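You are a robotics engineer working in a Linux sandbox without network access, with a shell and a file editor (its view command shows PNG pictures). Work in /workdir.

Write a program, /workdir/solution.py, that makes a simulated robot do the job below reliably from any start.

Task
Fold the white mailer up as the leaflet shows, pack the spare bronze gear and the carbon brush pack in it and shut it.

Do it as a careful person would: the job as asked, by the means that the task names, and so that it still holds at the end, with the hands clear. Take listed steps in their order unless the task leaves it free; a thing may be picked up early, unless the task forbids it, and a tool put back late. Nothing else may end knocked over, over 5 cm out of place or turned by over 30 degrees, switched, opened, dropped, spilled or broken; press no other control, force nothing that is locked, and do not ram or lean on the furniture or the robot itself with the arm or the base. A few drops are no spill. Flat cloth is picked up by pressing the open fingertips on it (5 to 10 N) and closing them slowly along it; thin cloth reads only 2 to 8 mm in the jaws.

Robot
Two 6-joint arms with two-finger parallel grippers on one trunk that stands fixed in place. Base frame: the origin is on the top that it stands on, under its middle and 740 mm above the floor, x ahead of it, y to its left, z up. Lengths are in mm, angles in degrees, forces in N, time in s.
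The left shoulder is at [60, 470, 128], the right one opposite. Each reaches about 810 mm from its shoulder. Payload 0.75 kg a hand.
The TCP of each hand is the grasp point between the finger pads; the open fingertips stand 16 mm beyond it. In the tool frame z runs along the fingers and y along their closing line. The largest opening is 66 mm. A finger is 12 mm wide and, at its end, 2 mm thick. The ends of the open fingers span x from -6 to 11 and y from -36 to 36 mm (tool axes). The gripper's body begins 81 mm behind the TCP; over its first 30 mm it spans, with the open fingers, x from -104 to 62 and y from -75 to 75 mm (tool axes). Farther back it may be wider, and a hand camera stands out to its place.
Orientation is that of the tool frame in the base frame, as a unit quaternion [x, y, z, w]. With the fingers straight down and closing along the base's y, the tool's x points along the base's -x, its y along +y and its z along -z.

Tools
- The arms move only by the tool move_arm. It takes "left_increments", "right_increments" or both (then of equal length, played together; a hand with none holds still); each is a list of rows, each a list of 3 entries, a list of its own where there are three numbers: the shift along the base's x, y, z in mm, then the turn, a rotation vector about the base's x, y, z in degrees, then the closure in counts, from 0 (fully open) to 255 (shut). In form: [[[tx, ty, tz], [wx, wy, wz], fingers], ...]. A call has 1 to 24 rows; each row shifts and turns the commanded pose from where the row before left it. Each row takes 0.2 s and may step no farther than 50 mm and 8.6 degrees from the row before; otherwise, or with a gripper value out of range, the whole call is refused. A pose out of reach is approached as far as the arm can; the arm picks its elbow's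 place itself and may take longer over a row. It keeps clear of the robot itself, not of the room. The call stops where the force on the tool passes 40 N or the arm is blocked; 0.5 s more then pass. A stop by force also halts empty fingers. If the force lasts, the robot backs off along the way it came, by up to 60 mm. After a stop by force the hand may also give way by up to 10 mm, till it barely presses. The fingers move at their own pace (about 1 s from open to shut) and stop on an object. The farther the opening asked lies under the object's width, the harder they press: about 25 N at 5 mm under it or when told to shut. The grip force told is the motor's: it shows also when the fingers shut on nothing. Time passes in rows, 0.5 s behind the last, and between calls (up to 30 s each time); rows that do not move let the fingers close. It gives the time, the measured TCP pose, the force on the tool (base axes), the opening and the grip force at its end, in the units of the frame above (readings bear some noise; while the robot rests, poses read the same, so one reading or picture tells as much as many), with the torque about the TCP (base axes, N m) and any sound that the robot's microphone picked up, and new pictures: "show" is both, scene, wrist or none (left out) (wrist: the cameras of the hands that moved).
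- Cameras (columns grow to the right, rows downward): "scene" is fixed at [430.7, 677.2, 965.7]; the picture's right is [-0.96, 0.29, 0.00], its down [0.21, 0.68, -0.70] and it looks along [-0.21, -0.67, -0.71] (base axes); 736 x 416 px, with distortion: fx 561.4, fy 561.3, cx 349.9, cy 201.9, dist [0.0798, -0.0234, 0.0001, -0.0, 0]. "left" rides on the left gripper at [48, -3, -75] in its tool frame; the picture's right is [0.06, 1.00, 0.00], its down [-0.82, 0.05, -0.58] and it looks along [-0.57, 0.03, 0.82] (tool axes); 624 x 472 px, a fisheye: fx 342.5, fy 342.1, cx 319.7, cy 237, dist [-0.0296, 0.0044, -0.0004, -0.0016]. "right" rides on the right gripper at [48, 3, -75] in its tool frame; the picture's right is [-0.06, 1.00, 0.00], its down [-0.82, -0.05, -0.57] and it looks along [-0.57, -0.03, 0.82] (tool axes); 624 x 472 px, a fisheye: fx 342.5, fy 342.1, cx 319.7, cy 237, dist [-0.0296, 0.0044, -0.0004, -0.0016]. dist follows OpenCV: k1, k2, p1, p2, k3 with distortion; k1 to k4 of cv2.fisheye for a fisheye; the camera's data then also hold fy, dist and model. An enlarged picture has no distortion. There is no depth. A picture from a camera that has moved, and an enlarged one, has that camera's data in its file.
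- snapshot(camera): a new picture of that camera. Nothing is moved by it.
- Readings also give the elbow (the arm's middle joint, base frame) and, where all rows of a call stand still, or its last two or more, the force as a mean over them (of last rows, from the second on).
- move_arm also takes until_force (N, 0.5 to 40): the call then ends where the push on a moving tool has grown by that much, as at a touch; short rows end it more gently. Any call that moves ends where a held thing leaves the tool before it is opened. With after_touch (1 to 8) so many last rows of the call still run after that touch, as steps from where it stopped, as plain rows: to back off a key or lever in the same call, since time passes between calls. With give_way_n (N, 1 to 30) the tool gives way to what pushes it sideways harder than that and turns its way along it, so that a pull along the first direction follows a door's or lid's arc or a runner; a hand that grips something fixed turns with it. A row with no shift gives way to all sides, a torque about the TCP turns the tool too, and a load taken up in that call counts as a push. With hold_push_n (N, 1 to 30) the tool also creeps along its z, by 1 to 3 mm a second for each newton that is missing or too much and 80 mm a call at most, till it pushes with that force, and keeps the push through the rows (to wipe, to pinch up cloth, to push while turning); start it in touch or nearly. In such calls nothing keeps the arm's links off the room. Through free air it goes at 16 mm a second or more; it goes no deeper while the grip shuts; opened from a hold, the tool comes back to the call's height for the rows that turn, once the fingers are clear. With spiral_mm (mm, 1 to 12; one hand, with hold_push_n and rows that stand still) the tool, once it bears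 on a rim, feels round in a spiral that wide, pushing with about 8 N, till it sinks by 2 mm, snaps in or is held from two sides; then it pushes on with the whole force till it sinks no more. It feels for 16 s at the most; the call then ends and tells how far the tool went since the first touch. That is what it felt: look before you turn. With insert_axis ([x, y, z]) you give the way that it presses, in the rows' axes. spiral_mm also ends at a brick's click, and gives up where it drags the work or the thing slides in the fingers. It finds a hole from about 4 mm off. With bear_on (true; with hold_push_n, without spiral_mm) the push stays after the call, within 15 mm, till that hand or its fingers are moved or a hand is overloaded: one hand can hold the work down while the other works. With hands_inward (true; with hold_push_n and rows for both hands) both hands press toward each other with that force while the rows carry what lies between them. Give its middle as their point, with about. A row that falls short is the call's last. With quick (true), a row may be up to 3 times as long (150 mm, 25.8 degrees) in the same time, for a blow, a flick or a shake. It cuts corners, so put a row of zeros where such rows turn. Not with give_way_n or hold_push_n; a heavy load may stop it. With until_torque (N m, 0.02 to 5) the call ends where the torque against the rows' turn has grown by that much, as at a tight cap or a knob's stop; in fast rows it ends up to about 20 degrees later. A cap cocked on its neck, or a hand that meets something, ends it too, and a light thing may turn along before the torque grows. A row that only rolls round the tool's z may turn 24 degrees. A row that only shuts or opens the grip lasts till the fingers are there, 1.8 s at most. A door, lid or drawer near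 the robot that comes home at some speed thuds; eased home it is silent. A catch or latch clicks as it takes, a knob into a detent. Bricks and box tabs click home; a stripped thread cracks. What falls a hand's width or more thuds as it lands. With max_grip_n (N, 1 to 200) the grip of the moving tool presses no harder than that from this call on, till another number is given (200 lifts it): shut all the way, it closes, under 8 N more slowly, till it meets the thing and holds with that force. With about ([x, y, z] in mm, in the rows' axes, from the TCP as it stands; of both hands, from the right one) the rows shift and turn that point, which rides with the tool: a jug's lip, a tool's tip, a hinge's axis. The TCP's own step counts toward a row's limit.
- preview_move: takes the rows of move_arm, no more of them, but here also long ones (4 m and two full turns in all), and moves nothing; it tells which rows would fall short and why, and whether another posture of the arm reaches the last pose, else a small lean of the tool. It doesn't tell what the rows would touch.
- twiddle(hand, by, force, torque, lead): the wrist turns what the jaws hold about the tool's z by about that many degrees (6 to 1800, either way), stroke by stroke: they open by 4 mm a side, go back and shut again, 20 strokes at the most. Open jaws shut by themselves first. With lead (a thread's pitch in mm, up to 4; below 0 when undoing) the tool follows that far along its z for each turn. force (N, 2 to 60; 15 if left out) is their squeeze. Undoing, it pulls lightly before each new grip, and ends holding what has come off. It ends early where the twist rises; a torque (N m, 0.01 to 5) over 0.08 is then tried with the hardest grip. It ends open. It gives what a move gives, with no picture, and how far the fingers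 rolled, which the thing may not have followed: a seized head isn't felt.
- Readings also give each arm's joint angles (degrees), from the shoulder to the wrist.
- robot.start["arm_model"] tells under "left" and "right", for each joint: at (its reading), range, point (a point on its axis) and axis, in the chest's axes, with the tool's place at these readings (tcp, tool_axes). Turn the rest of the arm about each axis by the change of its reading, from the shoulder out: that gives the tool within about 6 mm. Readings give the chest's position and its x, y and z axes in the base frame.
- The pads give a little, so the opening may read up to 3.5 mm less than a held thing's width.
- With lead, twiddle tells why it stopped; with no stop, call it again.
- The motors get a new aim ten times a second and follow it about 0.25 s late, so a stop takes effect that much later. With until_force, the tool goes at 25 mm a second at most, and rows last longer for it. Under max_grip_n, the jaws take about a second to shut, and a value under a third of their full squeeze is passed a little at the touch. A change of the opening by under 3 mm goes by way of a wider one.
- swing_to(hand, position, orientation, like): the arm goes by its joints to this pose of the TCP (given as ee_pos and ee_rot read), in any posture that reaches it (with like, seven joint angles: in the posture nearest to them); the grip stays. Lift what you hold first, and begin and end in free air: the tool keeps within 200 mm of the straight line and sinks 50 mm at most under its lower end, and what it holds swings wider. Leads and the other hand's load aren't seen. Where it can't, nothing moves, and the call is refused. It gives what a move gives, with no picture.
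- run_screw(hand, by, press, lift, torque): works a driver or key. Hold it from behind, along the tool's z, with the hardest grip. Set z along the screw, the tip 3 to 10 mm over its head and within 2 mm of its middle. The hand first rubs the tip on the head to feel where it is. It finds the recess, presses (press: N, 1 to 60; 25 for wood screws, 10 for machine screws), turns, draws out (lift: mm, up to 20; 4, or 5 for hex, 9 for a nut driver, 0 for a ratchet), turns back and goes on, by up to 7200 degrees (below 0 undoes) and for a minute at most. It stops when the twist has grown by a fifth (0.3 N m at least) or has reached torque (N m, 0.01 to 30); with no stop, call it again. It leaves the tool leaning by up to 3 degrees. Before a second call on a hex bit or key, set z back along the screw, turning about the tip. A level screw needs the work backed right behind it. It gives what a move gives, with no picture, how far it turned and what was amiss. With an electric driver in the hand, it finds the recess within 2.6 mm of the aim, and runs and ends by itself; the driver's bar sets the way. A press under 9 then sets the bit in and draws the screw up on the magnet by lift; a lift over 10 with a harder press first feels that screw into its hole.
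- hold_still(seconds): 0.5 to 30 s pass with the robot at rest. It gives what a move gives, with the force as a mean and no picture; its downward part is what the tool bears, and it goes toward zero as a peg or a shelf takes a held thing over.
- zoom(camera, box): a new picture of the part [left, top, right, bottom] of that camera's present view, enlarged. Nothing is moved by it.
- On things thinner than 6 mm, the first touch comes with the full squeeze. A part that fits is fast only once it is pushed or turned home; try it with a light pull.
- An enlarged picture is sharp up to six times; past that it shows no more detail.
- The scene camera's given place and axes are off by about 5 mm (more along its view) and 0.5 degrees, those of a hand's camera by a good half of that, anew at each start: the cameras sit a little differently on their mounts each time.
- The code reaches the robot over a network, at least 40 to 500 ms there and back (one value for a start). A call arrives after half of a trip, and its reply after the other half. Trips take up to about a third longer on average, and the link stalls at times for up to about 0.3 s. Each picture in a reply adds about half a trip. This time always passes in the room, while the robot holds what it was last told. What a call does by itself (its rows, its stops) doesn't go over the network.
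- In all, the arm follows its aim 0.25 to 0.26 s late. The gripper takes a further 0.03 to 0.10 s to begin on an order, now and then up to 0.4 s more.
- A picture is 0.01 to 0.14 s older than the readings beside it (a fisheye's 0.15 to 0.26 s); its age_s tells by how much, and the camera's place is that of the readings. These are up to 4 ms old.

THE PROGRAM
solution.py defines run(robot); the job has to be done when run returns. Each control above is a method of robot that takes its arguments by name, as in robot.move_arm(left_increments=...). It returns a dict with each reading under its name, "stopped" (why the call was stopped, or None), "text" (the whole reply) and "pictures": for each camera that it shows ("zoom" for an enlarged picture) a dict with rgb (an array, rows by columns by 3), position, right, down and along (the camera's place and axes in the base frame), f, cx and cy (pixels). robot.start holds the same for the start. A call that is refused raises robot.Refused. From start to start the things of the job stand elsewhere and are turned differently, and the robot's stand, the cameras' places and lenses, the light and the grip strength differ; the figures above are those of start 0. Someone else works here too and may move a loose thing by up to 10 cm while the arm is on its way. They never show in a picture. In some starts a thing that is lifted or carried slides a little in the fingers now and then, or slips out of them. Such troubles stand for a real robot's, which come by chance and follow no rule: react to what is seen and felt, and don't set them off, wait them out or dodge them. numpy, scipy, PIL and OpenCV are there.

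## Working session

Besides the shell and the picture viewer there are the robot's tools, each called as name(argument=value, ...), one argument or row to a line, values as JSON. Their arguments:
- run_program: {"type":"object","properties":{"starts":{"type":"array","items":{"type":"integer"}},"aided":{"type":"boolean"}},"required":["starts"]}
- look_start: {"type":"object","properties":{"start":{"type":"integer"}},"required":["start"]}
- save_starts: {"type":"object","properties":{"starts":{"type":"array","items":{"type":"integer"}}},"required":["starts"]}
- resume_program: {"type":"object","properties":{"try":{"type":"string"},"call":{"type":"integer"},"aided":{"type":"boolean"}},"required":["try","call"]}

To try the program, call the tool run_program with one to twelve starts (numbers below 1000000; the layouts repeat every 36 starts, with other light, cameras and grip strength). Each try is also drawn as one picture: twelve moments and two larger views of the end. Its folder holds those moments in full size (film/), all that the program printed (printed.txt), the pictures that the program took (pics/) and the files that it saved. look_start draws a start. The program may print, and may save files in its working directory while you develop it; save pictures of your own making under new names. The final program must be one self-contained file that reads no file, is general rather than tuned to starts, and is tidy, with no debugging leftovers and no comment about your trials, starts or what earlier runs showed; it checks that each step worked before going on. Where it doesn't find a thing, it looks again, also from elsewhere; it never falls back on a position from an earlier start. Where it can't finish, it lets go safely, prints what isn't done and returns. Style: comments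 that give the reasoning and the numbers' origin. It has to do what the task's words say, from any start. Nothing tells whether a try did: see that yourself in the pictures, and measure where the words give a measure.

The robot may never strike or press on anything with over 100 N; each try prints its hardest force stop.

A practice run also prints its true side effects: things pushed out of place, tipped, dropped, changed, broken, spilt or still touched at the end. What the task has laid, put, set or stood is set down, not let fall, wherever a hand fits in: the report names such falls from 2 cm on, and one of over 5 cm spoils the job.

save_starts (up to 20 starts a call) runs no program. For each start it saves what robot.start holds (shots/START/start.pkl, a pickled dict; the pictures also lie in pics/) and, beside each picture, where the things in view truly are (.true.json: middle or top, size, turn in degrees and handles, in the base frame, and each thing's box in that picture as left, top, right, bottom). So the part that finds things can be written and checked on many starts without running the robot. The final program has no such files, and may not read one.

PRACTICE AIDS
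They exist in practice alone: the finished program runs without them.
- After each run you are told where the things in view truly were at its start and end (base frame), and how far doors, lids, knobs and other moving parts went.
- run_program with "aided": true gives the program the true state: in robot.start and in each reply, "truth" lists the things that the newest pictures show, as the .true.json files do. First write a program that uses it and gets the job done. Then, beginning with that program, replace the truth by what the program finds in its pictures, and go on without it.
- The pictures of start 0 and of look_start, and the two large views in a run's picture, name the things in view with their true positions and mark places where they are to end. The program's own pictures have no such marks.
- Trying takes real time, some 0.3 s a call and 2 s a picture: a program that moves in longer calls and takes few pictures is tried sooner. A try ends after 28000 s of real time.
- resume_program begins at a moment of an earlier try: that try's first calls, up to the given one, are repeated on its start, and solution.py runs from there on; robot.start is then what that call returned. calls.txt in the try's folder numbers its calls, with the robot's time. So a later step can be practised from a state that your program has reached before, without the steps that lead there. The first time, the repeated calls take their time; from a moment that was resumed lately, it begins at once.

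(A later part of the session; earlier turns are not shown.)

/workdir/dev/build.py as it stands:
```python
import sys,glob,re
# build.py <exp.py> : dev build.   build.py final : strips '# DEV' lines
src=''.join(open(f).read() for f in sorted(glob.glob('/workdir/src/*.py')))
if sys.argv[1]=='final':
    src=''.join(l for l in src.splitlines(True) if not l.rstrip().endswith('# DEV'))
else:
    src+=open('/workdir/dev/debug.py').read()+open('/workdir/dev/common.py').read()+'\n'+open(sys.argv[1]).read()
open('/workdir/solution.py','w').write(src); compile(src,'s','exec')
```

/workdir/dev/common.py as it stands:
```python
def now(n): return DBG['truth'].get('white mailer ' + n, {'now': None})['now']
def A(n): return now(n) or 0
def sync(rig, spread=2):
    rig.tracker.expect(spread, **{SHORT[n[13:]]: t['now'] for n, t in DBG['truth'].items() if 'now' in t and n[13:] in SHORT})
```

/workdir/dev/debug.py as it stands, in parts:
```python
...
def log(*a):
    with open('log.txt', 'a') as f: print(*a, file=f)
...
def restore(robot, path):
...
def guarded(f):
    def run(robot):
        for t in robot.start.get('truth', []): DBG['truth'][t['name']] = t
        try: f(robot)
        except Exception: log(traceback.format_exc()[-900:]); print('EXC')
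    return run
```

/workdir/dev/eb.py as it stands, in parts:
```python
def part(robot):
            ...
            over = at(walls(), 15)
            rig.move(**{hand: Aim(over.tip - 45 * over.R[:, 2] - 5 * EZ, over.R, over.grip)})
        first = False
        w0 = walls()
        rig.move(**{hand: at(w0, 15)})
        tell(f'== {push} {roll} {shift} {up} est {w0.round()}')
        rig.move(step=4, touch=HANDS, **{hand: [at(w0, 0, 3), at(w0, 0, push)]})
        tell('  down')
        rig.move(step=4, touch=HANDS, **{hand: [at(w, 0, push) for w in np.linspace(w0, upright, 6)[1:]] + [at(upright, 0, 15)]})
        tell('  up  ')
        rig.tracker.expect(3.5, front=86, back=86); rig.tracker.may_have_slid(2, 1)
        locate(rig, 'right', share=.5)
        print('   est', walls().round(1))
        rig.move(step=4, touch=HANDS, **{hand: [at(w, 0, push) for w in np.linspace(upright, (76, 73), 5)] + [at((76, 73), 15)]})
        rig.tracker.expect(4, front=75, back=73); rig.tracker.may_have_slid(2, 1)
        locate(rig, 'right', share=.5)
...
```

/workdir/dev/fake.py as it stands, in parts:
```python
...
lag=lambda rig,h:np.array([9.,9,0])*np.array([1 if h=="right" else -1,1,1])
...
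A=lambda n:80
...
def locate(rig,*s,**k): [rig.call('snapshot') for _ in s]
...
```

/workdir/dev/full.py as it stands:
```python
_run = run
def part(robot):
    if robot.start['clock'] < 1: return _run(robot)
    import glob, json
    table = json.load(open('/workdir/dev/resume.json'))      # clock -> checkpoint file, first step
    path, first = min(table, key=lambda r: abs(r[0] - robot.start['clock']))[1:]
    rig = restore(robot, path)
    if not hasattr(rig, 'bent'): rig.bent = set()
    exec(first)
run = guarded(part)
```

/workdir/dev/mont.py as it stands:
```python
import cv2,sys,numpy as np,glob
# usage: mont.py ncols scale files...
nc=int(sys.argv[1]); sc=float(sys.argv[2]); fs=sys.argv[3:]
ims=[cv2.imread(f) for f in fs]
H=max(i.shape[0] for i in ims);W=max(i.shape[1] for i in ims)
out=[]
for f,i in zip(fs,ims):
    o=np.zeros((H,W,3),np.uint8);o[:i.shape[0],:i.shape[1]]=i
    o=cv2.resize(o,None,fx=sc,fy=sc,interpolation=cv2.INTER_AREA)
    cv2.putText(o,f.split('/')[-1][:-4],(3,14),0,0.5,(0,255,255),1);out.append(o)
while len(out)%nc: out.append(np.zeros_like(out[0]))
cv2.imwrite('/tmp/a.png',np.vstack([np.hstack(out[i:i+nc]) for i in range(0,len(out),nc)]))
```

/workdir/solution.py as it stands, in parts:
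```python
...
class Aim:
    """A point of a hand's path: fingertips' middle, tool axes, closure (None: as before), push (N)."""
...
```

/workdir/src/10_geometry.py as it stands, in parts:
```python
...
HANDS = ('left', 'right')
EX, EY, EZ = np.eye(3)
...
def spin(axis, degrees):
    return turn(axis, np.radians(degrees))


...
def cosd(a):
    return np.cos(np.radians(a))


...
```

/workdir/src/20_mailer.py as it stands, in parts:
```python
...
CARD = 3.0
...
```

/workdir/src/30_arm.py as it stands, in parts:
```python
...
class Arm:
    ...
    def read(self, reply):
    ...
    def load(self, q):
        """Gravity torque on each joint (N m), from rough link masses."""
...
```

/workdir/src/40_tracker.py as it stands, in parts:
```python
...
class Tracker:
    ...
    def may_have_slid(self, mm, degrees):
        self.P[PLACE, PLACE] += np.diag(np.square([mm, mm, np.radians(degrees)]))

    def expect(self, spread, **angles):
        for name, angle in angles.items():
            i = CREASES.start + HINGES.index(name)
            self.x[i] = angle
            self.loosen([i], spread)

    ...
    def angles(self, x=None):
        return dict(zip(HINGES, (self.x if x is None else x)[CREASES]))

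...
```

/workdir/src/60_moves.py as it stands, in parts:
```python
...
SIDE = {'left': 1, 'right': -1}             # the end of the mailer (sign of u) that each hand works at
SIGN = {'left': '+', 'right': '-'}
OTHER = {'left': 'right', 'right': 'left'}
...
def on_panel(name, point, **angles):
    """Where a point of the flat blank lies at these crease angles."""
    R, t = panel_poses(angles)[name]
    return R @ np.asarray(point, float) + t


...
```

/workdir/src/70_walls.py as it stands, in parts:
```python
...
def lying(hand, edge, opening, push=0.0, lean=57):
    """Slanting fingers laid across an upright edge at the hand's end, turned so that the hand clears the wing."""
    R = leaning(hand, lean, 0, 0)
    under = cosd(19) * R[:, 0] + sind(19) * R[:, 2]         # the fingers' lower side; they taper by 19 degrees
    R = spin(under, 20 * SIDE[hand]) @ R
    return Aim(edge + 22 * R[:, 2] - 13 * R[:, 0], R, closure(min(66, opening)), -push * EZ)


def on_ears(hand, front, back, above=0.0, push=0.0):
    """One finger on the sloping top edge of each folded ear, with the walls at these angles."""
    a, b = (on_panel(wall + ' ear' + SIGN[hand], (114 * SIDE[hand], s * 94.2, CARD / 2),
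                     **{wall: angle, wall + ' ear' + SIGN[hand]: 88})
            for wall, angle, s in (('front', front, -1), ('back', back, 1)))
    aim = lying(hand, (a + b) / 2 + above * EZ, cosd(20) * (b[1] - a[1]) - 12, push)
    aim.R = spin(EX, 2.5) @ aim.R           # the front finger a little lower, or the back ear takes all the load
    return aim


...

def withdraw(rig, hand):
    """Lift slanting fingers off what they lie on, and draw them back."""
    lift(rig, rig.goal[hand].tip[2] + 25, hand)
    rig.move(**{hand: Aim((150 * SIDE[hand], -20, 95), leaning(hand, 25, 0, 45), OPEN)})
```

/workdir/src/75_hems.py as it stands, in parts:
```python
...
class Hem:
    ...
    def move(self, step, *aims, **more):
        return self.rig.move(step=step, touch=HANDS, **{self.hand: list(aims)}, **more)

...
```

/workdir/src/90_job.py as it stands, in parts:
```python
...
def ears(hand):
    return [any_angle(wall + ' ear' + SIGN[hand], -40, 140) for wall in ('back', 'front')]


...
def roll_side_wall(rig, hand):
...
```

```bash
cd /workdir; tail -15 runs/093_start381/log.txt | cut -c1-200; tail -12 runs/093_start381/printed.txt | cut -c1-200
```

```text
#187 match right 15/136 BAD (203.2,16.4) y90.2 sd[4.3 3.7] front=85~1 back=87~0 fe+=94~1 be+=87~1 fe-=93~1 be-=90~1 | 
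   search right 39.0 [300.  -80.  108.2]
#187 match right 13/131 BAD (290.7,-72.8) y109.6 sd[8. 8.] front=86~4 back=86~4 fe+=94~1 be+=87~1 fe-=93~1 be-=91~1 | 
#187 match right 13/131 BAD (290.7,-72.8) y109.6 sd[8. 8.] front=86~4 back=86~4 fe+=94~1 be+=87~1 fe-=93~1 be-=91~1 | 
Traceback (most recent call last):
  File "solution.py", line 2174, in run
    try: f(robot)
         ~^^^^^^^
  File "solution.py", line 2213, in part
    locate(rig, 'right', share=.5)
    ~~~~~~^^^^^^^^^^^^^^^^^^^^^^^^
  File "solution.py", line 1076, in locate
    raise Trouble('the mailer is not to be seen')
<run_path>.Trouble: the mailer is not to be seen

== 13 2.5 0 [89, 87] est [76. 69.] F/B 74.9 69.3 ears 88.0 82.2 lag [ 0.2 -2.4 -1. ] w 44.8
  down F/B 73.4 70.6 ears 89.9 81.9 lag [-0.8  3.3 -0.3] w 44.2
  up   F/B 83.2 87.1 ears 77.4 87.4 lag [-1.5  3.9 -2.5] w 17.6
EXC
```

```bash
cd /workdir; head -22 runs/093_start381/log.txt | cut -c1-200; sed -n 176,188p runs/092_start381/calls.txt | cut -c1-120; ls runs/093_start381 runs/093_start381/pics; python3 dev/mont.py 2 1 runs/093_start381/m187_right.jpg runs/092_start381/m187_right.jpg
```

```text
#180 331s/475 R[-171.2  -24.8   77.9] e[ 3.9 -4.8  9.3] F[-4  2  0] | M(220,7,2) y90 t0 fe-=88 fe+=88 be-=86 be+=82 w-=-3
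#181 334s/479 L[93.3 -1.4 90. ] e[1.  2.3 2.8] F[5 8 2] w44.8 | front=75
#182 335s/481 L[57.  14.3 69.9] e[-0.2  2.4  1. ] F[7 6 2] w44.8 | back=69
#183 337s/484 L[57.9  8.5 54.3] e[ 0.8 -3.3  0.3] F[-1  2 26] w44.2 | M(220,7,2) y90 t1 front=73 fe+=90 o+=1 back=71
#184 339s/487 L[58.6  5.5 49.7] e[ 1.5 -3.9  2.5] F[ 5  6 32] w17.6 | M(220,7,2) y90 t0 front=83 fe+=77 back=87 be+=87
#186 match right 23/165 BAD (219.5,2.9) y88.6 sd[2.2 2.2] front=80~4 back=86~4 fe+=94~1 be+=87~1 fe-=93~1 be-=91~1 | 
   search scene 192.0 [200.   16.   90.2]
#187 match scene 344/358 ok (201.6,17.8) y90.1 sd[4.3 3.7] front=85~1 back=87~0 fe+=94~1 be+=87~1 fe-=93~1 be-=90~1 | 
#187 match right 15/136 BAD (203.2,16.4) y90.2 sd[4.3 3.7] front=85~1 back=87~0 fe+=94~1 be+=87~1 fe-=93~1 be-=90~1 | 
   search right 39.0 [300.  -80.  108.2]
#187 match right 13/131 BAD (290.7,-72.8) y109.6 sd[8. 8.] front=86~4 back=86~4 fe+=94~1 be+=87~1 fe-=93~1 be-=91~1 | 
#187 match right 13/131 BAD (290.7,-72.8) y109.6 sd[8. 8.] front=86~4 back=86~4 fe+=94~1 be+=87~1 fe-=93~1 be-=91~1 | 
Traceback (most recent call last):
  File "solution.py", line 2174, in run
    try: f(robot)
         ~^^^^^^^
  File "solution.py", line 2213, in part
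    locate(rig, 'right', share=.5)
    ~~~~~~^^^^^^^^^^^^^^^^^^^^^^^^
  File "solution.py", line 1076, in locate
    raise Trouble('the mailer is not to be seen')
<run_path>.Trouble: the mailer is not to be seen
176 315.0 s move_arm
177 317.4 s move_arm
178 318.6 s hold_still
179 318.7 s snapshot
180 318.8 s snapshot
181 328.9 s zoom
182 331.1 s move_arm
183 333.9 s move_arm
184 335.1 s move_arm
185 338.3 s move_arm
186 339.5 s hold_still
187 339.6 s snapshot
188 342.6 s move_arm
runs/093_start381:
calls.txt
film
film.png
log.txt
m186_right.jpg
m187_right.jpg
m187_scene.jpg
pics
printed.txt
q186.npy
rec.pkl
solution.py
x186.pkl

runs/093_start381/pics:
218_zoom.json
218_zoom.png
226_right.json
226_right.png
227_scene.json
227_scene.png
```

```bash
cd /workdir; grep "^179 " runs/092_start368/calls.txt; grep "^184 " runs/091_start356/calls.txt; python3 - <<'EOF'
import json
P=json.load(open('/workdir/dev/eb.json'))
t=lambda f,n:[float(l.split()[1]) for l in open(f) if l.split()[0]==str(n)][0]
P['cks'][0][0]=328.9; P['cks'][1][0]=t('/workdir/runs/092_start368/calls.txt',179); P['cks'][2][0]=t('/workdir/runs/091_start356/calls.txt',184)
P['trials']=[[13,2.5,0,[91,89]],[13,2.5,-2,[91,89]],[13,2.5,2,[91,89]],[13,2.5,0,[91,89]]]
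json.dump(P,open('/workdir/dev/eb.json','w')); print(P)
EOF
```

```text
179 344.9 s zoom
184 374.9 s zoom
{'cks': [[328.9, '/workdir/runs/092_start381/ck_left_ears.pkl'], [344.9, '/workdir/runs/092_start368/ck_left_ears.pkl'], [374.9, '/workdir/runs/091_start356/ck_left_ears.pkl']], 'trials': [[13, 2.5, 0, [91, 89]], [13, 2.5, -2, [91, 89]], [13, 2.5, 2, [91, 89]], [13, 2.5, 0, [91, 89]]]}
```

resume_program(
  try="092_start381",
  call=181,
  aided=true,
)

```text
start 381: the program ran to its end; ended at 378 s after 35 calls; force stops 0; side effects: none; picture: runs/094_start381/film.png
truly, at the start (base frame, mm): white mailer middle [189.0, -2.0, 2.0], turned 111.0 degrees; spare bronze gear middle [-1.0, -263.0, 8.0], turned 57.0 degrees; white mailer inside top [185.0, -3.0, 3.0], turned 111.0 degrees; carbon brush pack middle [235.0, -359.0, 9.0], turned 130.0 degrees; white mailer left inner wall middle [252.0, -166.0, 2.0], turned to -0.0 degrees (shut 90.0, open 0.0); white mailer left wall top middle [241.0, -137.0, 2.0], turned to -0.0 degrees (shut 90.0, open 0.0); white mailer left outer wall middle [229.0, -107.0, 2.0], turned to -0.0 degrees (shut 90.0, open 0.0); white mailer left back ear middle [154.0, -124.0, 2.0], turned to 0.0 degrees (shut 90.0, open 0.0); white mailer right front ear middle [223.0, 120.0, 2.0], turned to -0.0 degrees (shut 90.0, open 0.0); white mailer left lid wing middle [78.0, -144.0, 2.0], turned to 0.0 degrees (shut 90.0, open 0.0)
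truly, at the end (base frame, mm): white mailer middle [225.0, 7.0, 2.0], turned 92.0 degrees; spare bronze gear middle [-1.0, -263.0, 8.0], turned 57.0 degrees; white mailer inside top [221.0, 6.0, 3.0], turned 92.0 degrees; carbon brush pack middle [235.0, -359.0, 9.0], turned 130.0 degrees; white mailer right back ear middle [181.0, 95.0, 34.0], turned to 63.5 degrees (shut 90.0, open 0.0); white mailer right front ear middle [260.0, 95.0, 33.0], turned to 69.7 degrees (shut 90.0, open 0.0); white mailer left inner wall middle [230.0, -170.0, 2.0], turned to 0.0 degrees (shut 90.0, open 0.0); white mailer right lid wing middle [134.0, 97.0, 99.0], turned to 0.2 degrees (shut 90.0, open 0.0); white mailer left wall top middle [229.0, -138.0, 2.0], turned to 0.7 degrees (shut 90.0, open 0.0); white mailer right outer wall middle [222.0, 119.0, 2.0], turned to 0.8 degrees (shut 90.0, open 0.0); white mailer back wall middle [165.0, 5.0, 29.0], turned to 67.7 degrees (shut 90.0, open 0.0); white mailer lid middle [136.0, 4.0, 99.0], turned to -0.0 degrees (shut 90.0, open 0.0); white mailer left outer wall middle [228.0, -106.0, 2.0], turned to 0.1 degrees (shut 90.0, open 0.0); white mailer front wall middle [282.0, 8.0, 29.0], turned to 74.9 degrees (shut 90.0, open 0.0); white mailer right wall top middle [221.0, 151.0, 2.0], turned to 0.7 degrees (shut 90.0, open 0.0); white mailer left front ear middle [263.0, -73.0, 34.0], turned to 88.0 degrees (shut 90.0, open 0.0)
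truly, parts that move: white mailer left inner wall turns from 90 (shut) to 0 (open) degrees: -0 at the start, -0 to -0 on the way, 0 at the end; white mailer left wall top turns from 90 (shut) to 0 (open) degrees: -0 at the start, -0 to 0.8 on the way, 0.7 at the end; white mailer left outer wall turns from 90 (shut) to 0 (open) degrees: -0 at the start, -0 to 0.1 on the way, 0.1 at the end; white mailer left back ear turns from 90 (shut) to 0 (open) degrees: 0 at the start, 0 to 86.3 on the way, 86.2 at the end; white mailer right front ear turns from 90 (shut) to 0 (open) degrees: -0 at the start, -0 to 88.4 on the way, 69.7 at the end; white mailer left lid wing turns from 90 (shut) to 0 (open) degrees: 0 at the start, -2.9 to 0 on the way, -2.9 at the end; white mailer right inner wall turns from 90 (shut) to 0 (open) degrees: 0 at the start, 0 to 0 on the way, 0 at the end; white mailer right wall top turns from 90 (shut) to 0 (open) degrees: 0.8 at the start, 0.7 to 0.8 on the way, 0.7 at the end
== 13 2.5 0 [91, 89] est [75. 71.] F/B 74.9 69.3 ears 88.0 82.2 lag [ 0.3 -1.6  0.9] w 43.8
  down F/B 71.8 72.0 ears 88.4 81.3 lag [-3.1  3.2  4.5] w 43.5
  up   F/B 87.4 84.7 ears 82.4 90.9 lag [-2.5 -0.3  1.9] w 14.7
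   est [86.3 88.2]
== 13 2.5 -2 [91, 89] est [75. 74.] F/B 74.9 71.8 ears 83.7 81.4 lag [-1.9  2.2  0.9] w 41.6
  down F/B 74.1 72.5 ears 85.3 81.4 lag [-1.2  0.7  4.9] w 41.0
  up   F/B 90.1 82.3 ears 77.1 90.0 lag [ 0.  -2.7  1.8] w 14.7
   est [88.5 83. ]
== 13 2.5 2 [91, 89] est [75. 73.] F/B 74.9 70.2 ears 75.2 78.1 lag [ 0.6 -0.6 -1.1] w 42.2
  down F/B 71.2 74.6 ears 74.8 77.6 lag [-3.6  4.2  6.1] w 41.6
  up   F/B 86.4 83.7 ears 71.1 85.4 lag [-2.6  1.6  2.9] w 15.0
   est [85.  87.6]
== 13 2.5 0 [91, 89] est [75. 73.] F/B 74.7 70.6 ears 71.3 75.2 lag [ 1.9 -0.5 -0.4] w 41.9
  down F/B 71.2 73.2 ears 71.7 74.7 lag [-4.7  3.8  6.1] w 41.6
  up   F/B 91.8 74.8 ears 68.9 74.1 lag [-2.7 -4.1  3.7] w 14.4
   est [89.4 75.2]
```

```bash
cd /workdir; sed -i 's/\[at(upright, 0, 15)\]/[at(upright, 0, max(push, 15))]/' dev/eb.py; python3 dev/build.py dev/eb.py; cat > dev/ebset.py <<'EOF'
import json,sys
P=json.load(open('/workdir/dev/eb.json')); P['trials']=eval(sys.argv[1]); json.dump(P,open('/workdir/dev/eb.json','w'))
EOF
python3 dev/ebset.py "[[17,2.5,-2.5,[91,89]],[17,2.5,2.5,[91,89]],[17,2.5,0,[91,89]]]"
```

```text
(no output)
```

resume_program(
  try="092_start381",
  call=181,
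  aided=true,
)

```text
start 381: the program ran to its end; ended at 366 s after 26 calls; force stops 0; side effects: none; picture: runs/095_start381/film.png
truly, at the start (base frame, mm): white mailer middle [189.0, -2.0, 2.0], turned 111.0 degrees; spare bronze gear middle [-1.0, -263.0, 8.0], turned 57.0 degrees; white mailer inside top [185.0, -3.0, 3.0], turned 111.0 degrees; carbon brush pack middle [235.0, -359.0, 9.0], turned 130.0 degrees; white mailer left inner wall middle [252.0, -166.0, 2.0], turned to -0.0 degrees (shut 90.0, open 0.0); white mailer left wall top middle [241.0, -137.0, 2.0], turned to -0.0 degrees (shut 90.0, open 0.0); white mailer left outer wall middle [229.0, -107.0, 2.0], turned to -0.0 degrees (shut 90.0, open 0.0); white mailer left back ear middle [154.0, -124.0, 2.0], turned to 0.0 degrees (shut 90.0, open 0.0); white mailer right front ear middle [223.0, 120.0, 2.0], turned to -0.0 degrees (shut 90.0, open 0.0); white mailer left lid wing middle [78.0, -144.0, 2.0], turned to 0.0 degrees (shut 90.0, open 0.0)
truly, at the end (base frame, mm): white mailer middle [227.0, 5.0, 2.0], turned 90.0 degrees; spare bronze gear middle [-1.0, -263.0, 8.0], turned 57.0 degrees; white mailer inside top [223.0, 5.0, 3.0], turned 90.0 degrees; carbon brush pack middle [235.0, -359.0, 9.0], turned 130.0 degrees; white mailer right back ear middle [184.0, 94.0, 34.0], turned to 63.4 degrees (shut 90.0, open 0.0); white mailer right front ear middle [264.0, 93.0, 33.0], turned to 68.4 degrees (shut 90.0, open 0.0); white mailer right lid wing middle [135.0, 97.0, 98.0], turned to 0.2 degrees (shut 90.0, open 0.0); white mailer left inner wall middle [228.0, -172.0, 2.0], turned to 0.0 degrees (shut 90.0, open 0.0); white mailer left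 wall top middle [228.0, -140.0, 2.0], turned to 0.8 degrees (shut 90.0, open 0.0); white mailer right outer wall middle [226.0, 117.0, 2.0], turned to 0.7 degrees (shut 90.0, open 0.0); white mailer back wall middle [166.0, 4.0, 28.0], turned to 66.0 degrees (shut 90.0, open 0.0); white mailer lid middle [135.0, 4.0, 98.0], turned to -0.0 degrees (shut 90.0, open 0.0); white mailer left outer wall middle [228.0, -108.0, 2.0], turned to -0.0 degrees (shut 90.0, open 0.0); white mailer left front ear middle [263.0, -76.0, 34.0], turned to 88.1 degrees (shut 90.0, open 0.0); white mailer front wall middle [284.0, 5.0, 29.0], turned to 74.9 degrees (shut 90.0, open 0.0); white mailer right wall top middle [226.0, 150.0, 2.0], turned to 0.7 degrees (shut 90.0, open 0.0)
truly, parts that move: white mailer left inner wall turns from 90 (shut) to 0 (open) degrees: -0 at the start, -0 to -0 on the way, 0 at the end; white mailer left wall top turns from 90 (shut) to 0 (open) degrees: -0 at the start, -0 to 0.8 on the way, 0.8 at the end; white mailer left outer wall turns from 90 (shut) to 0 (open) degrees: -0 at the start, -0 to -0 on the way, -0 at the end; white mailer left back ear turns from 90 (shut) to 0 (open) degrees: 0 at the start, 0 to 86.3 on the way, 86.3 at the end; white mailer right front ear turns from 90 (shut) to 0 (open) degrees: -0 at the start, -0 to 88.5 on the way, 68.4 at the end; white mailer left lid wing turns from 90 (shut) to 0 (open) degrees: 0 at the start, -2.9 to 0 on the way, -2.9 at the end; white mailer right inner wall turns from 90 (shut) to 0 (open) degrees: 0 at the start, 0 to 0 on the way, 0 at the end; white mailer right wall top turns from 90 (shut) to 0 (open) degrees: 0.8 at the start, 0.7 to 0.8 on the way, 0.7 at the end
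== 17 2.5 -2.5 [91, 89] est [75. 71.] F/B 74.9 69.3 ears 88.0 82.2 lag [ 0.5 -0.9  0.2] w 43.8
  down F/B 69.4 75.5 ears 88.5 80.8 lag [-4.6  5.9  5.5] w 43.5
  up   F/B 90.3 78.8 ears 83.9 86.5 lag [-1.7 -3.1  1.8] w 14.7
   est [88.4 78.8]
== 17 2.5 2.5 [91, 89] est [74. 71.] F/B 74.9 68.6 ears 84.3 76.3 lag [-1.4  1.4 -0.3] w 44.2
  down F/B 72.0 72.7 ears 85.4 75.8 lag [-2.   3.5  6.1] w 43.5
  up   F/B 86.3 87.0 ears 73.7 82.9 lag [-1.9  2.6  3.2] w 14.4
   est [86.7 87.5]
== 17 2.5 0 [91, 89] est [75. 74.] F/B 74.9 72.5 ears 75.3 69.3 lag [0.1 0.6 2. ] w 41.3
  down F/B 72.5 75.0 ears 74.1 67.9 lag [-4.5  2.   7.6] w 40.6
  up   F/B 92.9 74.8 ears 71.1 63.2 lag [-1.6 -6.8  6. ] w 15.4
   est [92.1 77.9]
```

```bash
cd /workdir; python3 dev/ebset.py "[[17,1.0,0,[91,89]],[17,1.0,-2.5,[91,89]],[17,1.0,2.5,[91,89]],[17,1.0,0,[91,89]]]"
```

```text
(no output)
```

resume_program(
  try="092_start381",
  call=181,
  aided=true,
)

```text
start 381: the program ran to its end; ended at 378 s after 34 calls; force stops 0; side effects: none; picture: runs/096_start381/film.png
truly, at the start (base frame, mm): white mailer middle [189.0, -2.0, 2.0], turned 111.0 degrees; spare bronze gear middle [-1.0, -263.0, 8.0], turned 57.0 degrees; white mailer inside top [185.0, -3.0, 3.0], turned 111.0 degrees; carbon brush pack middle [235.0, -359.0, 9.0], turned 130.0 degrees; white mailer left inner wall middle [252.0, -166.0, 2.0], turned to -0.0 degrees (shut 90.0, open 0.0); white mailer left wall top middle [241.0, -137.0, 2.0], turned to -0.0 degrees (shut 90.0, open 0.0); white mailer left outer wall middle [229.0, -107.0, 2.0], turned to -0.0 degrees (shut 90.0, open 0.0); white mailer left back ear middle [154.0, -124.0, 2.0], turned to 0.0 degrees (shut 90.0, open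 0.0); white mailer right front ear middle [223.0, 120.0, 2.0], turned to -0.0 degrees (shut 90.0, open 0.0); white mailer left lid wing middle [78.0, -144.0, 2.0], turned to 0.0 degrees (shut 90.0, open 0.0)
truly, at the end (base frame, mm): white mailer middle [237.0, 5.0, 2.0], turned 91.0 degrees; spare bronze gear middle [-1.0, -263.0, 8.0], turned 57.0 degrees; white mailer inside top [233.0, 5.0, 3.0], turned 91.0 degrees; carbon brush pack middle [235.0, -359.0, 9.0], turned 130.0 degrees; white mailer right back ear middle [194.0, 93.0, 34.0], turned to 62.8 degrees (shut 90.0, open 0.0); white mailer right front ear middle [273.0, 93.0, 33.0], turned to 68.3 degrees (shut 90.0, open 0.0); white mailer left inner wall middle [241.0, -172.0, 2.0], turned to 0.0 degrees (shut 90.0, open 0.0); white mailer right lid wing middle [147.0, 96.0, 99.0], turned to 0.2 degrees (shut 90.0, open 0.0); white mailer left wall top middle [240.0, -140.0, 2.0], turned to 0.7 degrees (shut 90.0, open 0.0); white mailer right outer wall middle [235.0, 117.0, 2.0], turned to 0.6 degrees (shut 90.0, open 0.0); white mailer back wall middle [177.0, 3.0, 29.0], turned to 67.8 degrees (shut 90.0, open 0.0); white mailer lid middle [148.0, 3.0, 99.0], turned to -0.1 degrees (shut 90.0, open 0.0); white mailer left outer wall middle [240.0, -108.0, 2.0], turned to 0.0 degrees (shut 90.0, open 0.0); white mailer front wall middle [294.0, 6.0, 29.0], turned to 74.9 degrees (shut 90.0, open 0.0); white mailer right wall top middle [234.0, 150.0, 2.0], turned to 0.8 degrees (shut 90.0, open 0.0); white mailer left front ear middle [275.0, -75.0, 34.0], turned to 88.0 degrees (shut 90.0, open 0.0)
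truly, parts that move: white mailer left inner wall turns from 90 (shut) to 0 (open) degrees: -0 at the start, -0 to -0 on the way, 0 at the end; white mailer left wall top turns from 90 (shut) to 0 (open) degrees: -0 at the start, -0 to 0.8 on the way, 0.7 at the end; white mailer left outer wall turns from 90 (shut) to 0 (open) degrees: -0 at the start, -0.1 to -0 on the way, 0 at the end; white mailer left back ear turns from 90 (shut) to 0 (open) degrees: 0 at the start, 0 to 86.3 on the way, 86.3 at the end; white mailer right front ear turns from 90 (shut) to 0 (open) degrees: -0 at the start, -0 to 88 on the way, 68.3 at the end; white mailer left lid wing turns from 90 (shut) to 0 (open) degrees: 0 at the start, -2.9 to 0 on the way, -2.9 at the end; white mailer right inner wall turns from 90 (shut) to 0 (open) degrees: 0 at the start, 0 to 0 on the way, 0 at the end; white mailer right wall top turns from 90 (shut) to 0 (open) degrees: 0.8 at the start, 0.7 to 0.8 on the way, 0.8 at the end
== 17 1.0 0 [91, 89] est [75. 71.] F/B 74.9 69.3 ears 88.0 82.2 lag [ 0.4 -2.1  0.8] w 43.8
  down F/B 66.3 79.4 ears 83.3 77.7 lag [-5.4  9.2  6.9] w 43.5
  up   F/B 87.1 84.9 ears 77.4 85.1 lag [-2.6  0.7  3. ] w 14.4
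   est [86.6 85.9]
== 17 1.0 -2.5 [91, 89] est [75. 74.] F/B 74.9 71.2 ears 79.4 74.7 lag [-1.8  2.1  0.9] w 41.3
  down F/B 71.2 75.2 ears 81.8 73.2 lag [-3.1  3.4  8.1] w 40.6
  up   F/B 92.8 76.2 ears 70.6 68.8 lag [-1.5 -5.9  5. ] w 15.7
   est [92.  78.3]
== 17 1.0 2.5 [91, 89] est [75. 73.] F/B 74.9 69.7 ears 70.6 63.6 lag [ 0.7 -0.  -0.2] w 42.2
  down F/B 72.6 73.2 ears 68.7 55.1 lag [-5.9  2.2 11. ] w 41.9
  up   F/B 92.5 73.2 ears 65.3 56.9 lag [-4.5 -6.   8.5] w 15.7
   est [91.2 89.6]
== 17 1.0 0 [91, 89] est [74. 69.] F/B 74.9 64.9 ears 68.4 62.8 lag [ 0.8 -0.5 -0.1] w 46.7
  down F/B 70.4 71.0 ears 67.0 54.1 lag [-6.9  5.  11.7] w 46.7
  up   F/B 92.3 71.3 ears 63.5 60.9 lag [-3.9 -4.9  7.4] w 15.4
   est [89.9 83. ]
```

```bash
cd /workdir; cat > /tmp/e.py <<'EOF'
s=open('/workdir/src/70_walls.py').read()
a=s.index('def on_ears('); b=s.index('def withdraw(')
s=s[:a]+'''def on_ears(hand, angles, above=0.0, push=0.0):
    """One finger on the sloping top edge of each folded ear; angles: of the front and back wall, and of their ears."""
    a, b = (on_panel(wall + ' ear' + SIGN[hand], (114 * SIDE[hand], s * 94.2, CARD / 2),
                     **{wall: angle, wall + ' ear' + SIGN[hand]: ear})
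            for wall, s, angle, ear in zip(('front', 'back'), (-1, 1), angles[:2], angles[2:]))
    aim = lying(hand, (a + b) / 2 + above * EZ, cosd(20) * (b[1] - a[1]) - 12, push)
    aim.R = spin(EX, 2.5) @ aim.R           # the front finger a little lower, or the back ear takes all the load
    return aim


def brace_walls(rig, hand):
    """Pressed down and drawn together, the ears pull both walls upright, and their tips hold the blank down.

    Past square, a wall's edge would catch the inner wall; under 80 degrees, its ear's corner would prop up the
    side wall's top. The walls' angles differ by some 3 degrees for each mm that the hand is off the middle.
    """
    names = ('front', 'back', 'front ear' + SIGN[hand], 'back ear' + SIGN[hand])
    upright, spread, shift = np.array([91, 89, 88, 88]), np.array([76, 73, 88, 88]), 0.5

    def known():
        return np.minimum([rig.tracker.angles()[name] for name in names], (93, 93, 88, 88))

    def at(angles, above=0.0, push=0.0):
        aim = on_ears(hand, angles, above, push)
        aim.tip[1] += shift
        return aim

    def between(start, end):                # with less of a push, a finger slides off its ear's tip
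        return [at(angles, 0, 13) for angles in np.linspace(start, end, 6)]

    def bring_to(front, back, aims):
        rig.move(step=4, touch=HANDS, **{hand: aims})
        rig.tracker.expect(4, front=front, back=back)
        rig.tracker.may_have_slid(2, 1)
        locate(rig, OTHER[hand], share=.5)
        log('NOTE brace', np.round(known(), 1), 'true', A('front wall'), A('back wall'), A('right front ear'), A('right back ear'), 'shift', round(shift, 1), 'lag', rig.lag(hand)[1].round(1))  # DEV
        return known()[:2]

    over = at(known(), 15)
    rig.move(**{hand: Aim(over.tip - 45 * over.R[:, 2] - 5 * EZ, over.R, over.grip)})
    for tries_left in (2, 1, 0):
        start = known()
        rig.move(**{hand: at(start, 15)})
        front, back = bring_to(87, 85, [at(start, 0, 3)] + between(start, upright) + [at(upright, 0, 15)])
        front_leads = front > 90 or back < 81.5 or rig.lag(hand)[1] < -3.5      # its ear then pushes the hand toward the lid
        if not front_leads and back > 90.3:
            front, back = bring_to(front - 3, back - 2, [at(upright - (2.5, 2.5, 0, 0), 0, 15)])
        if not tries_left or (not front_leads and front > 78.5):
            return
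        rig.tracker.expect(3, **dict(zip(names[2:], start[2:] - 5)))            # each hold bends the ears out a little
        bring_to(75, 73, between(upright, spread) + [at(spread, 15)])
        shift += 2.5 if front_leads else -2


'''+s[b:]
open('/workdir/src/70_walls.py','w').write(s)
EOF
python3 /tmp/e.py; cat > dev/eb2.py <<'EOF'
def part(robot):
    import json
    P = json.load(open('/workdir/dev/eb.json'))
    path = min(P['cks'], key=lambda r: abs(r[0] - robot.start['clock']))[1]
    rig = restore(robot, path)
    global on_ears
    old, n = on_ears, [0]
    def biased(*a):
        aim = old(*a); aim.tip[1] += P['trials']; return aim
    on_ears = biased
    roll_side_wall(rig, 'right')
    print('clicks', rig.clicks)
run = guarded(part)
EOF
python3 dev/build.py dev/full.py; Q=1 python3 dev/fake.py 13 | tail -4;  python3 dev/build.py dev/eb2.py; python3 dev/ebset.py "-3.5"
```

```text
The mailer is folded, packed and shut.
time 619
NOTE brace [87. 85. 85. 85.] true 80 80 80 80 shift 0.5 lag 0.0
NOTE done
```

resume_program(
  try="092_start381",
  call=181,
  aided=true,
)

```text
start 381: the program ran to its end; ended at 418 s after 57 calls; force stops 0; side effects: none; picture: runs/097_start381/film.png
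truly, at the start (base frame, mm): white mailer middle [189.0, -2.0, 2.0], turned 111.0 degrees; spare bronze gear middle [-1.0, -263.0, 8.0], turned 57.0 degrees; white mailer inside top [185.0, -3.0, 3.0], turned 111.0 degrees; carbon brush pack middle [235.0, -359.0, 9.0], turned 130.0 degrees; white mailer left inner wall middle [252.0, -166.0, 2.0], turned to -0.0 degrees (shut 90.0, open 0.0); white mailer left wall top middle [241.0, -137.0, 2.0], turned to -0.0 degrees (shut 90.0, open 0.0); white mailer left outer wall middle [229.0, -107.0, 2.0], turned to -0.0 degrees (shut 90.0, open 0.0); white mailer left back ear middle [154.0, -124.0, 2.0], turned to 0.0 degrees (shut 90.0, open 0.0); white mailer right front ear middle [223.0, 120.0, 2.0], turned to -0.0 degrees (shut 90.0, open 0.0); white mailer left lid wing middle [78.0, -144.0, 2.0], turned to 0.0 degrees (shut 90.0, open 0.0)
truly, at the end (base frame, mm): white mailer middle [223.0, 7.0, 2.0], turned 90.0 degrees; spare bronze gear middle [-1.0, -263.0, 8.0], turned 57.0 degrees; white mailer inside top [219.0, 7.0, 3.0], turned 90.0 degrees; carbon brush pack middle [235.0, -359.0, 9.0], turned 130.0 degrees; white mailer left wall top middle [223.0, -74.0, 60.0], turned to 81.6 degrees (shut 90.0, open 0.0); white mailer right lid wing middle [163.0, 100.0, 106.0], turned to 0.2 degrees (shut 90.0, open 0.0); white mailer left lid wing middle [162.0, -86.0, 106.0], turned to -3.0 degrees (shut 90.0, open 0.0); white mailer right inner wall middle [222.0, 183.0, 3.0], turned to 0.0 degrees (shut 90.0, open 0.0); white mailer right wall top middle [222.0, 152.0, 2.0], turned to 0.7 degrees (shut 90.0, open 0.0); white mailer right front ear middle [252.0, 90.0, 30.0], turned to 82.4 degrees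 (shut 90.0, open 0.0); white mailer left outer wall middle [223.0, -77.0, 31.0], turned to 89.5 degrees (shut 90.0, open 0.0); white mailer left front ear middle [252.0, -73.0, 30.0], turned to 89.4 degrees (shut 90.0, open 0.0); white mailer left inner wall middle [223.0, -70.0, 32.0], turned to 97.6 degrees (shut 90.0, open 0.0); white mailer right outer wall middle [222.0, 119.0, 2.0], turned to 0.8 degrees (shut 90.0, open 0.0); white mailer right back ear middle [192.0, 90.0, 31.0], turned to 79.8 degrees (shut 90.0, open 0.0); white mailer left back ear middle [192.0, -74.0, 31.0], turned to 89.4 degrees (shut 90.0, open 0.0)
truly, parts that move: white mailer left inner wall turns from 90 (shut) to 0 (open) degrees: -0 at the start, -39.8 to 100.1 on the way, 97.6 at the end; white mailer left wall top turns from 90 (shut) to 0 (open) degrees: -0 at the start, -0 to 119 on the way, 81.6 at the end; white mailer left outer wall turns from 90 (shut) to 0 (open) degrees: -0 at the start, -0 to 90.5 on the way, 89.5 at the end; white mailer left back ear turns from 90 (shut) to 0 (open) degrees: 0 at the start, 0 to 90.6 on the way, 89.4 at the end; white mailer right front ear turns from 90 (shut) to 0 (open) degrees: -0 at the start, -0 to 88 on the way, 82.4 at the end; white mailer left lid wing turns from 90 (shut) to 0 (open) degrees: 0 at the start, -3 to 0 on the way, -3 at the end; white mailer right inner wall turns from 90 (shut) to 0 (open) degrees: 0 at the start, 0 to 0 on the way, 0 at the end; white mailer right wall top turns from 90 (shut) to 0 (open) degrees: 0.8 at the start, 0.7 to 0.8 on the way, 0.7 at the end
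clicks 1
```

```bash
cd /workdir; grep "NOTE\|checkpoint" runs/097_start381/log.txt | cut -c1-170
```

```text
NOTE brace [90.2 76.6 88.  85.4] true 91.0 74.5 85.2 84.7 shift 0.5 lag -3.7
NOTE brace [74.5 72.6 83.1 80.4] true 74.9 69.7 82.7 71.6 shift 0.5 lag -0.3
NOTE brace [87.7 86.3 83.5 80.3] true 88.4 84.6 82.5 83.5 shift 3.0 lag -0.9
== checkpoint gr call 211 378s M(220,6) y90 back=85 front=88 be-=91 fe-=90 i-=4 w-=-3 o-=90 t-=13 be+=82 fe+=81
== checkpoint hr call 218 384s M(220,6) y90 back=85 front=88 be-=86 fe-=88 i-=-40 w-=-3 o-=53 t-=119 be+=82 fe+=81
== checkpoint or call 225 397s M(220,6) y90 back=85 front=88 be-=90 fe-=90 i-=33 w-=-3 o-=90 t-=97 be+=82 fe+=81
== checkpoint pr call 227 399s M(221,6) y90 back=85 front=87 be-=90 fe-=90 i-=59 w-=-3 o-=90 t-=97 be+=80 fe+=81
== checkpoint right_side_wall call 238 413s M(223,7) y90 back=84 front=87 be-=89 fe-=89 i-=98 w-=-3 o-=90 t-=82 be+=80 fe+=82
```

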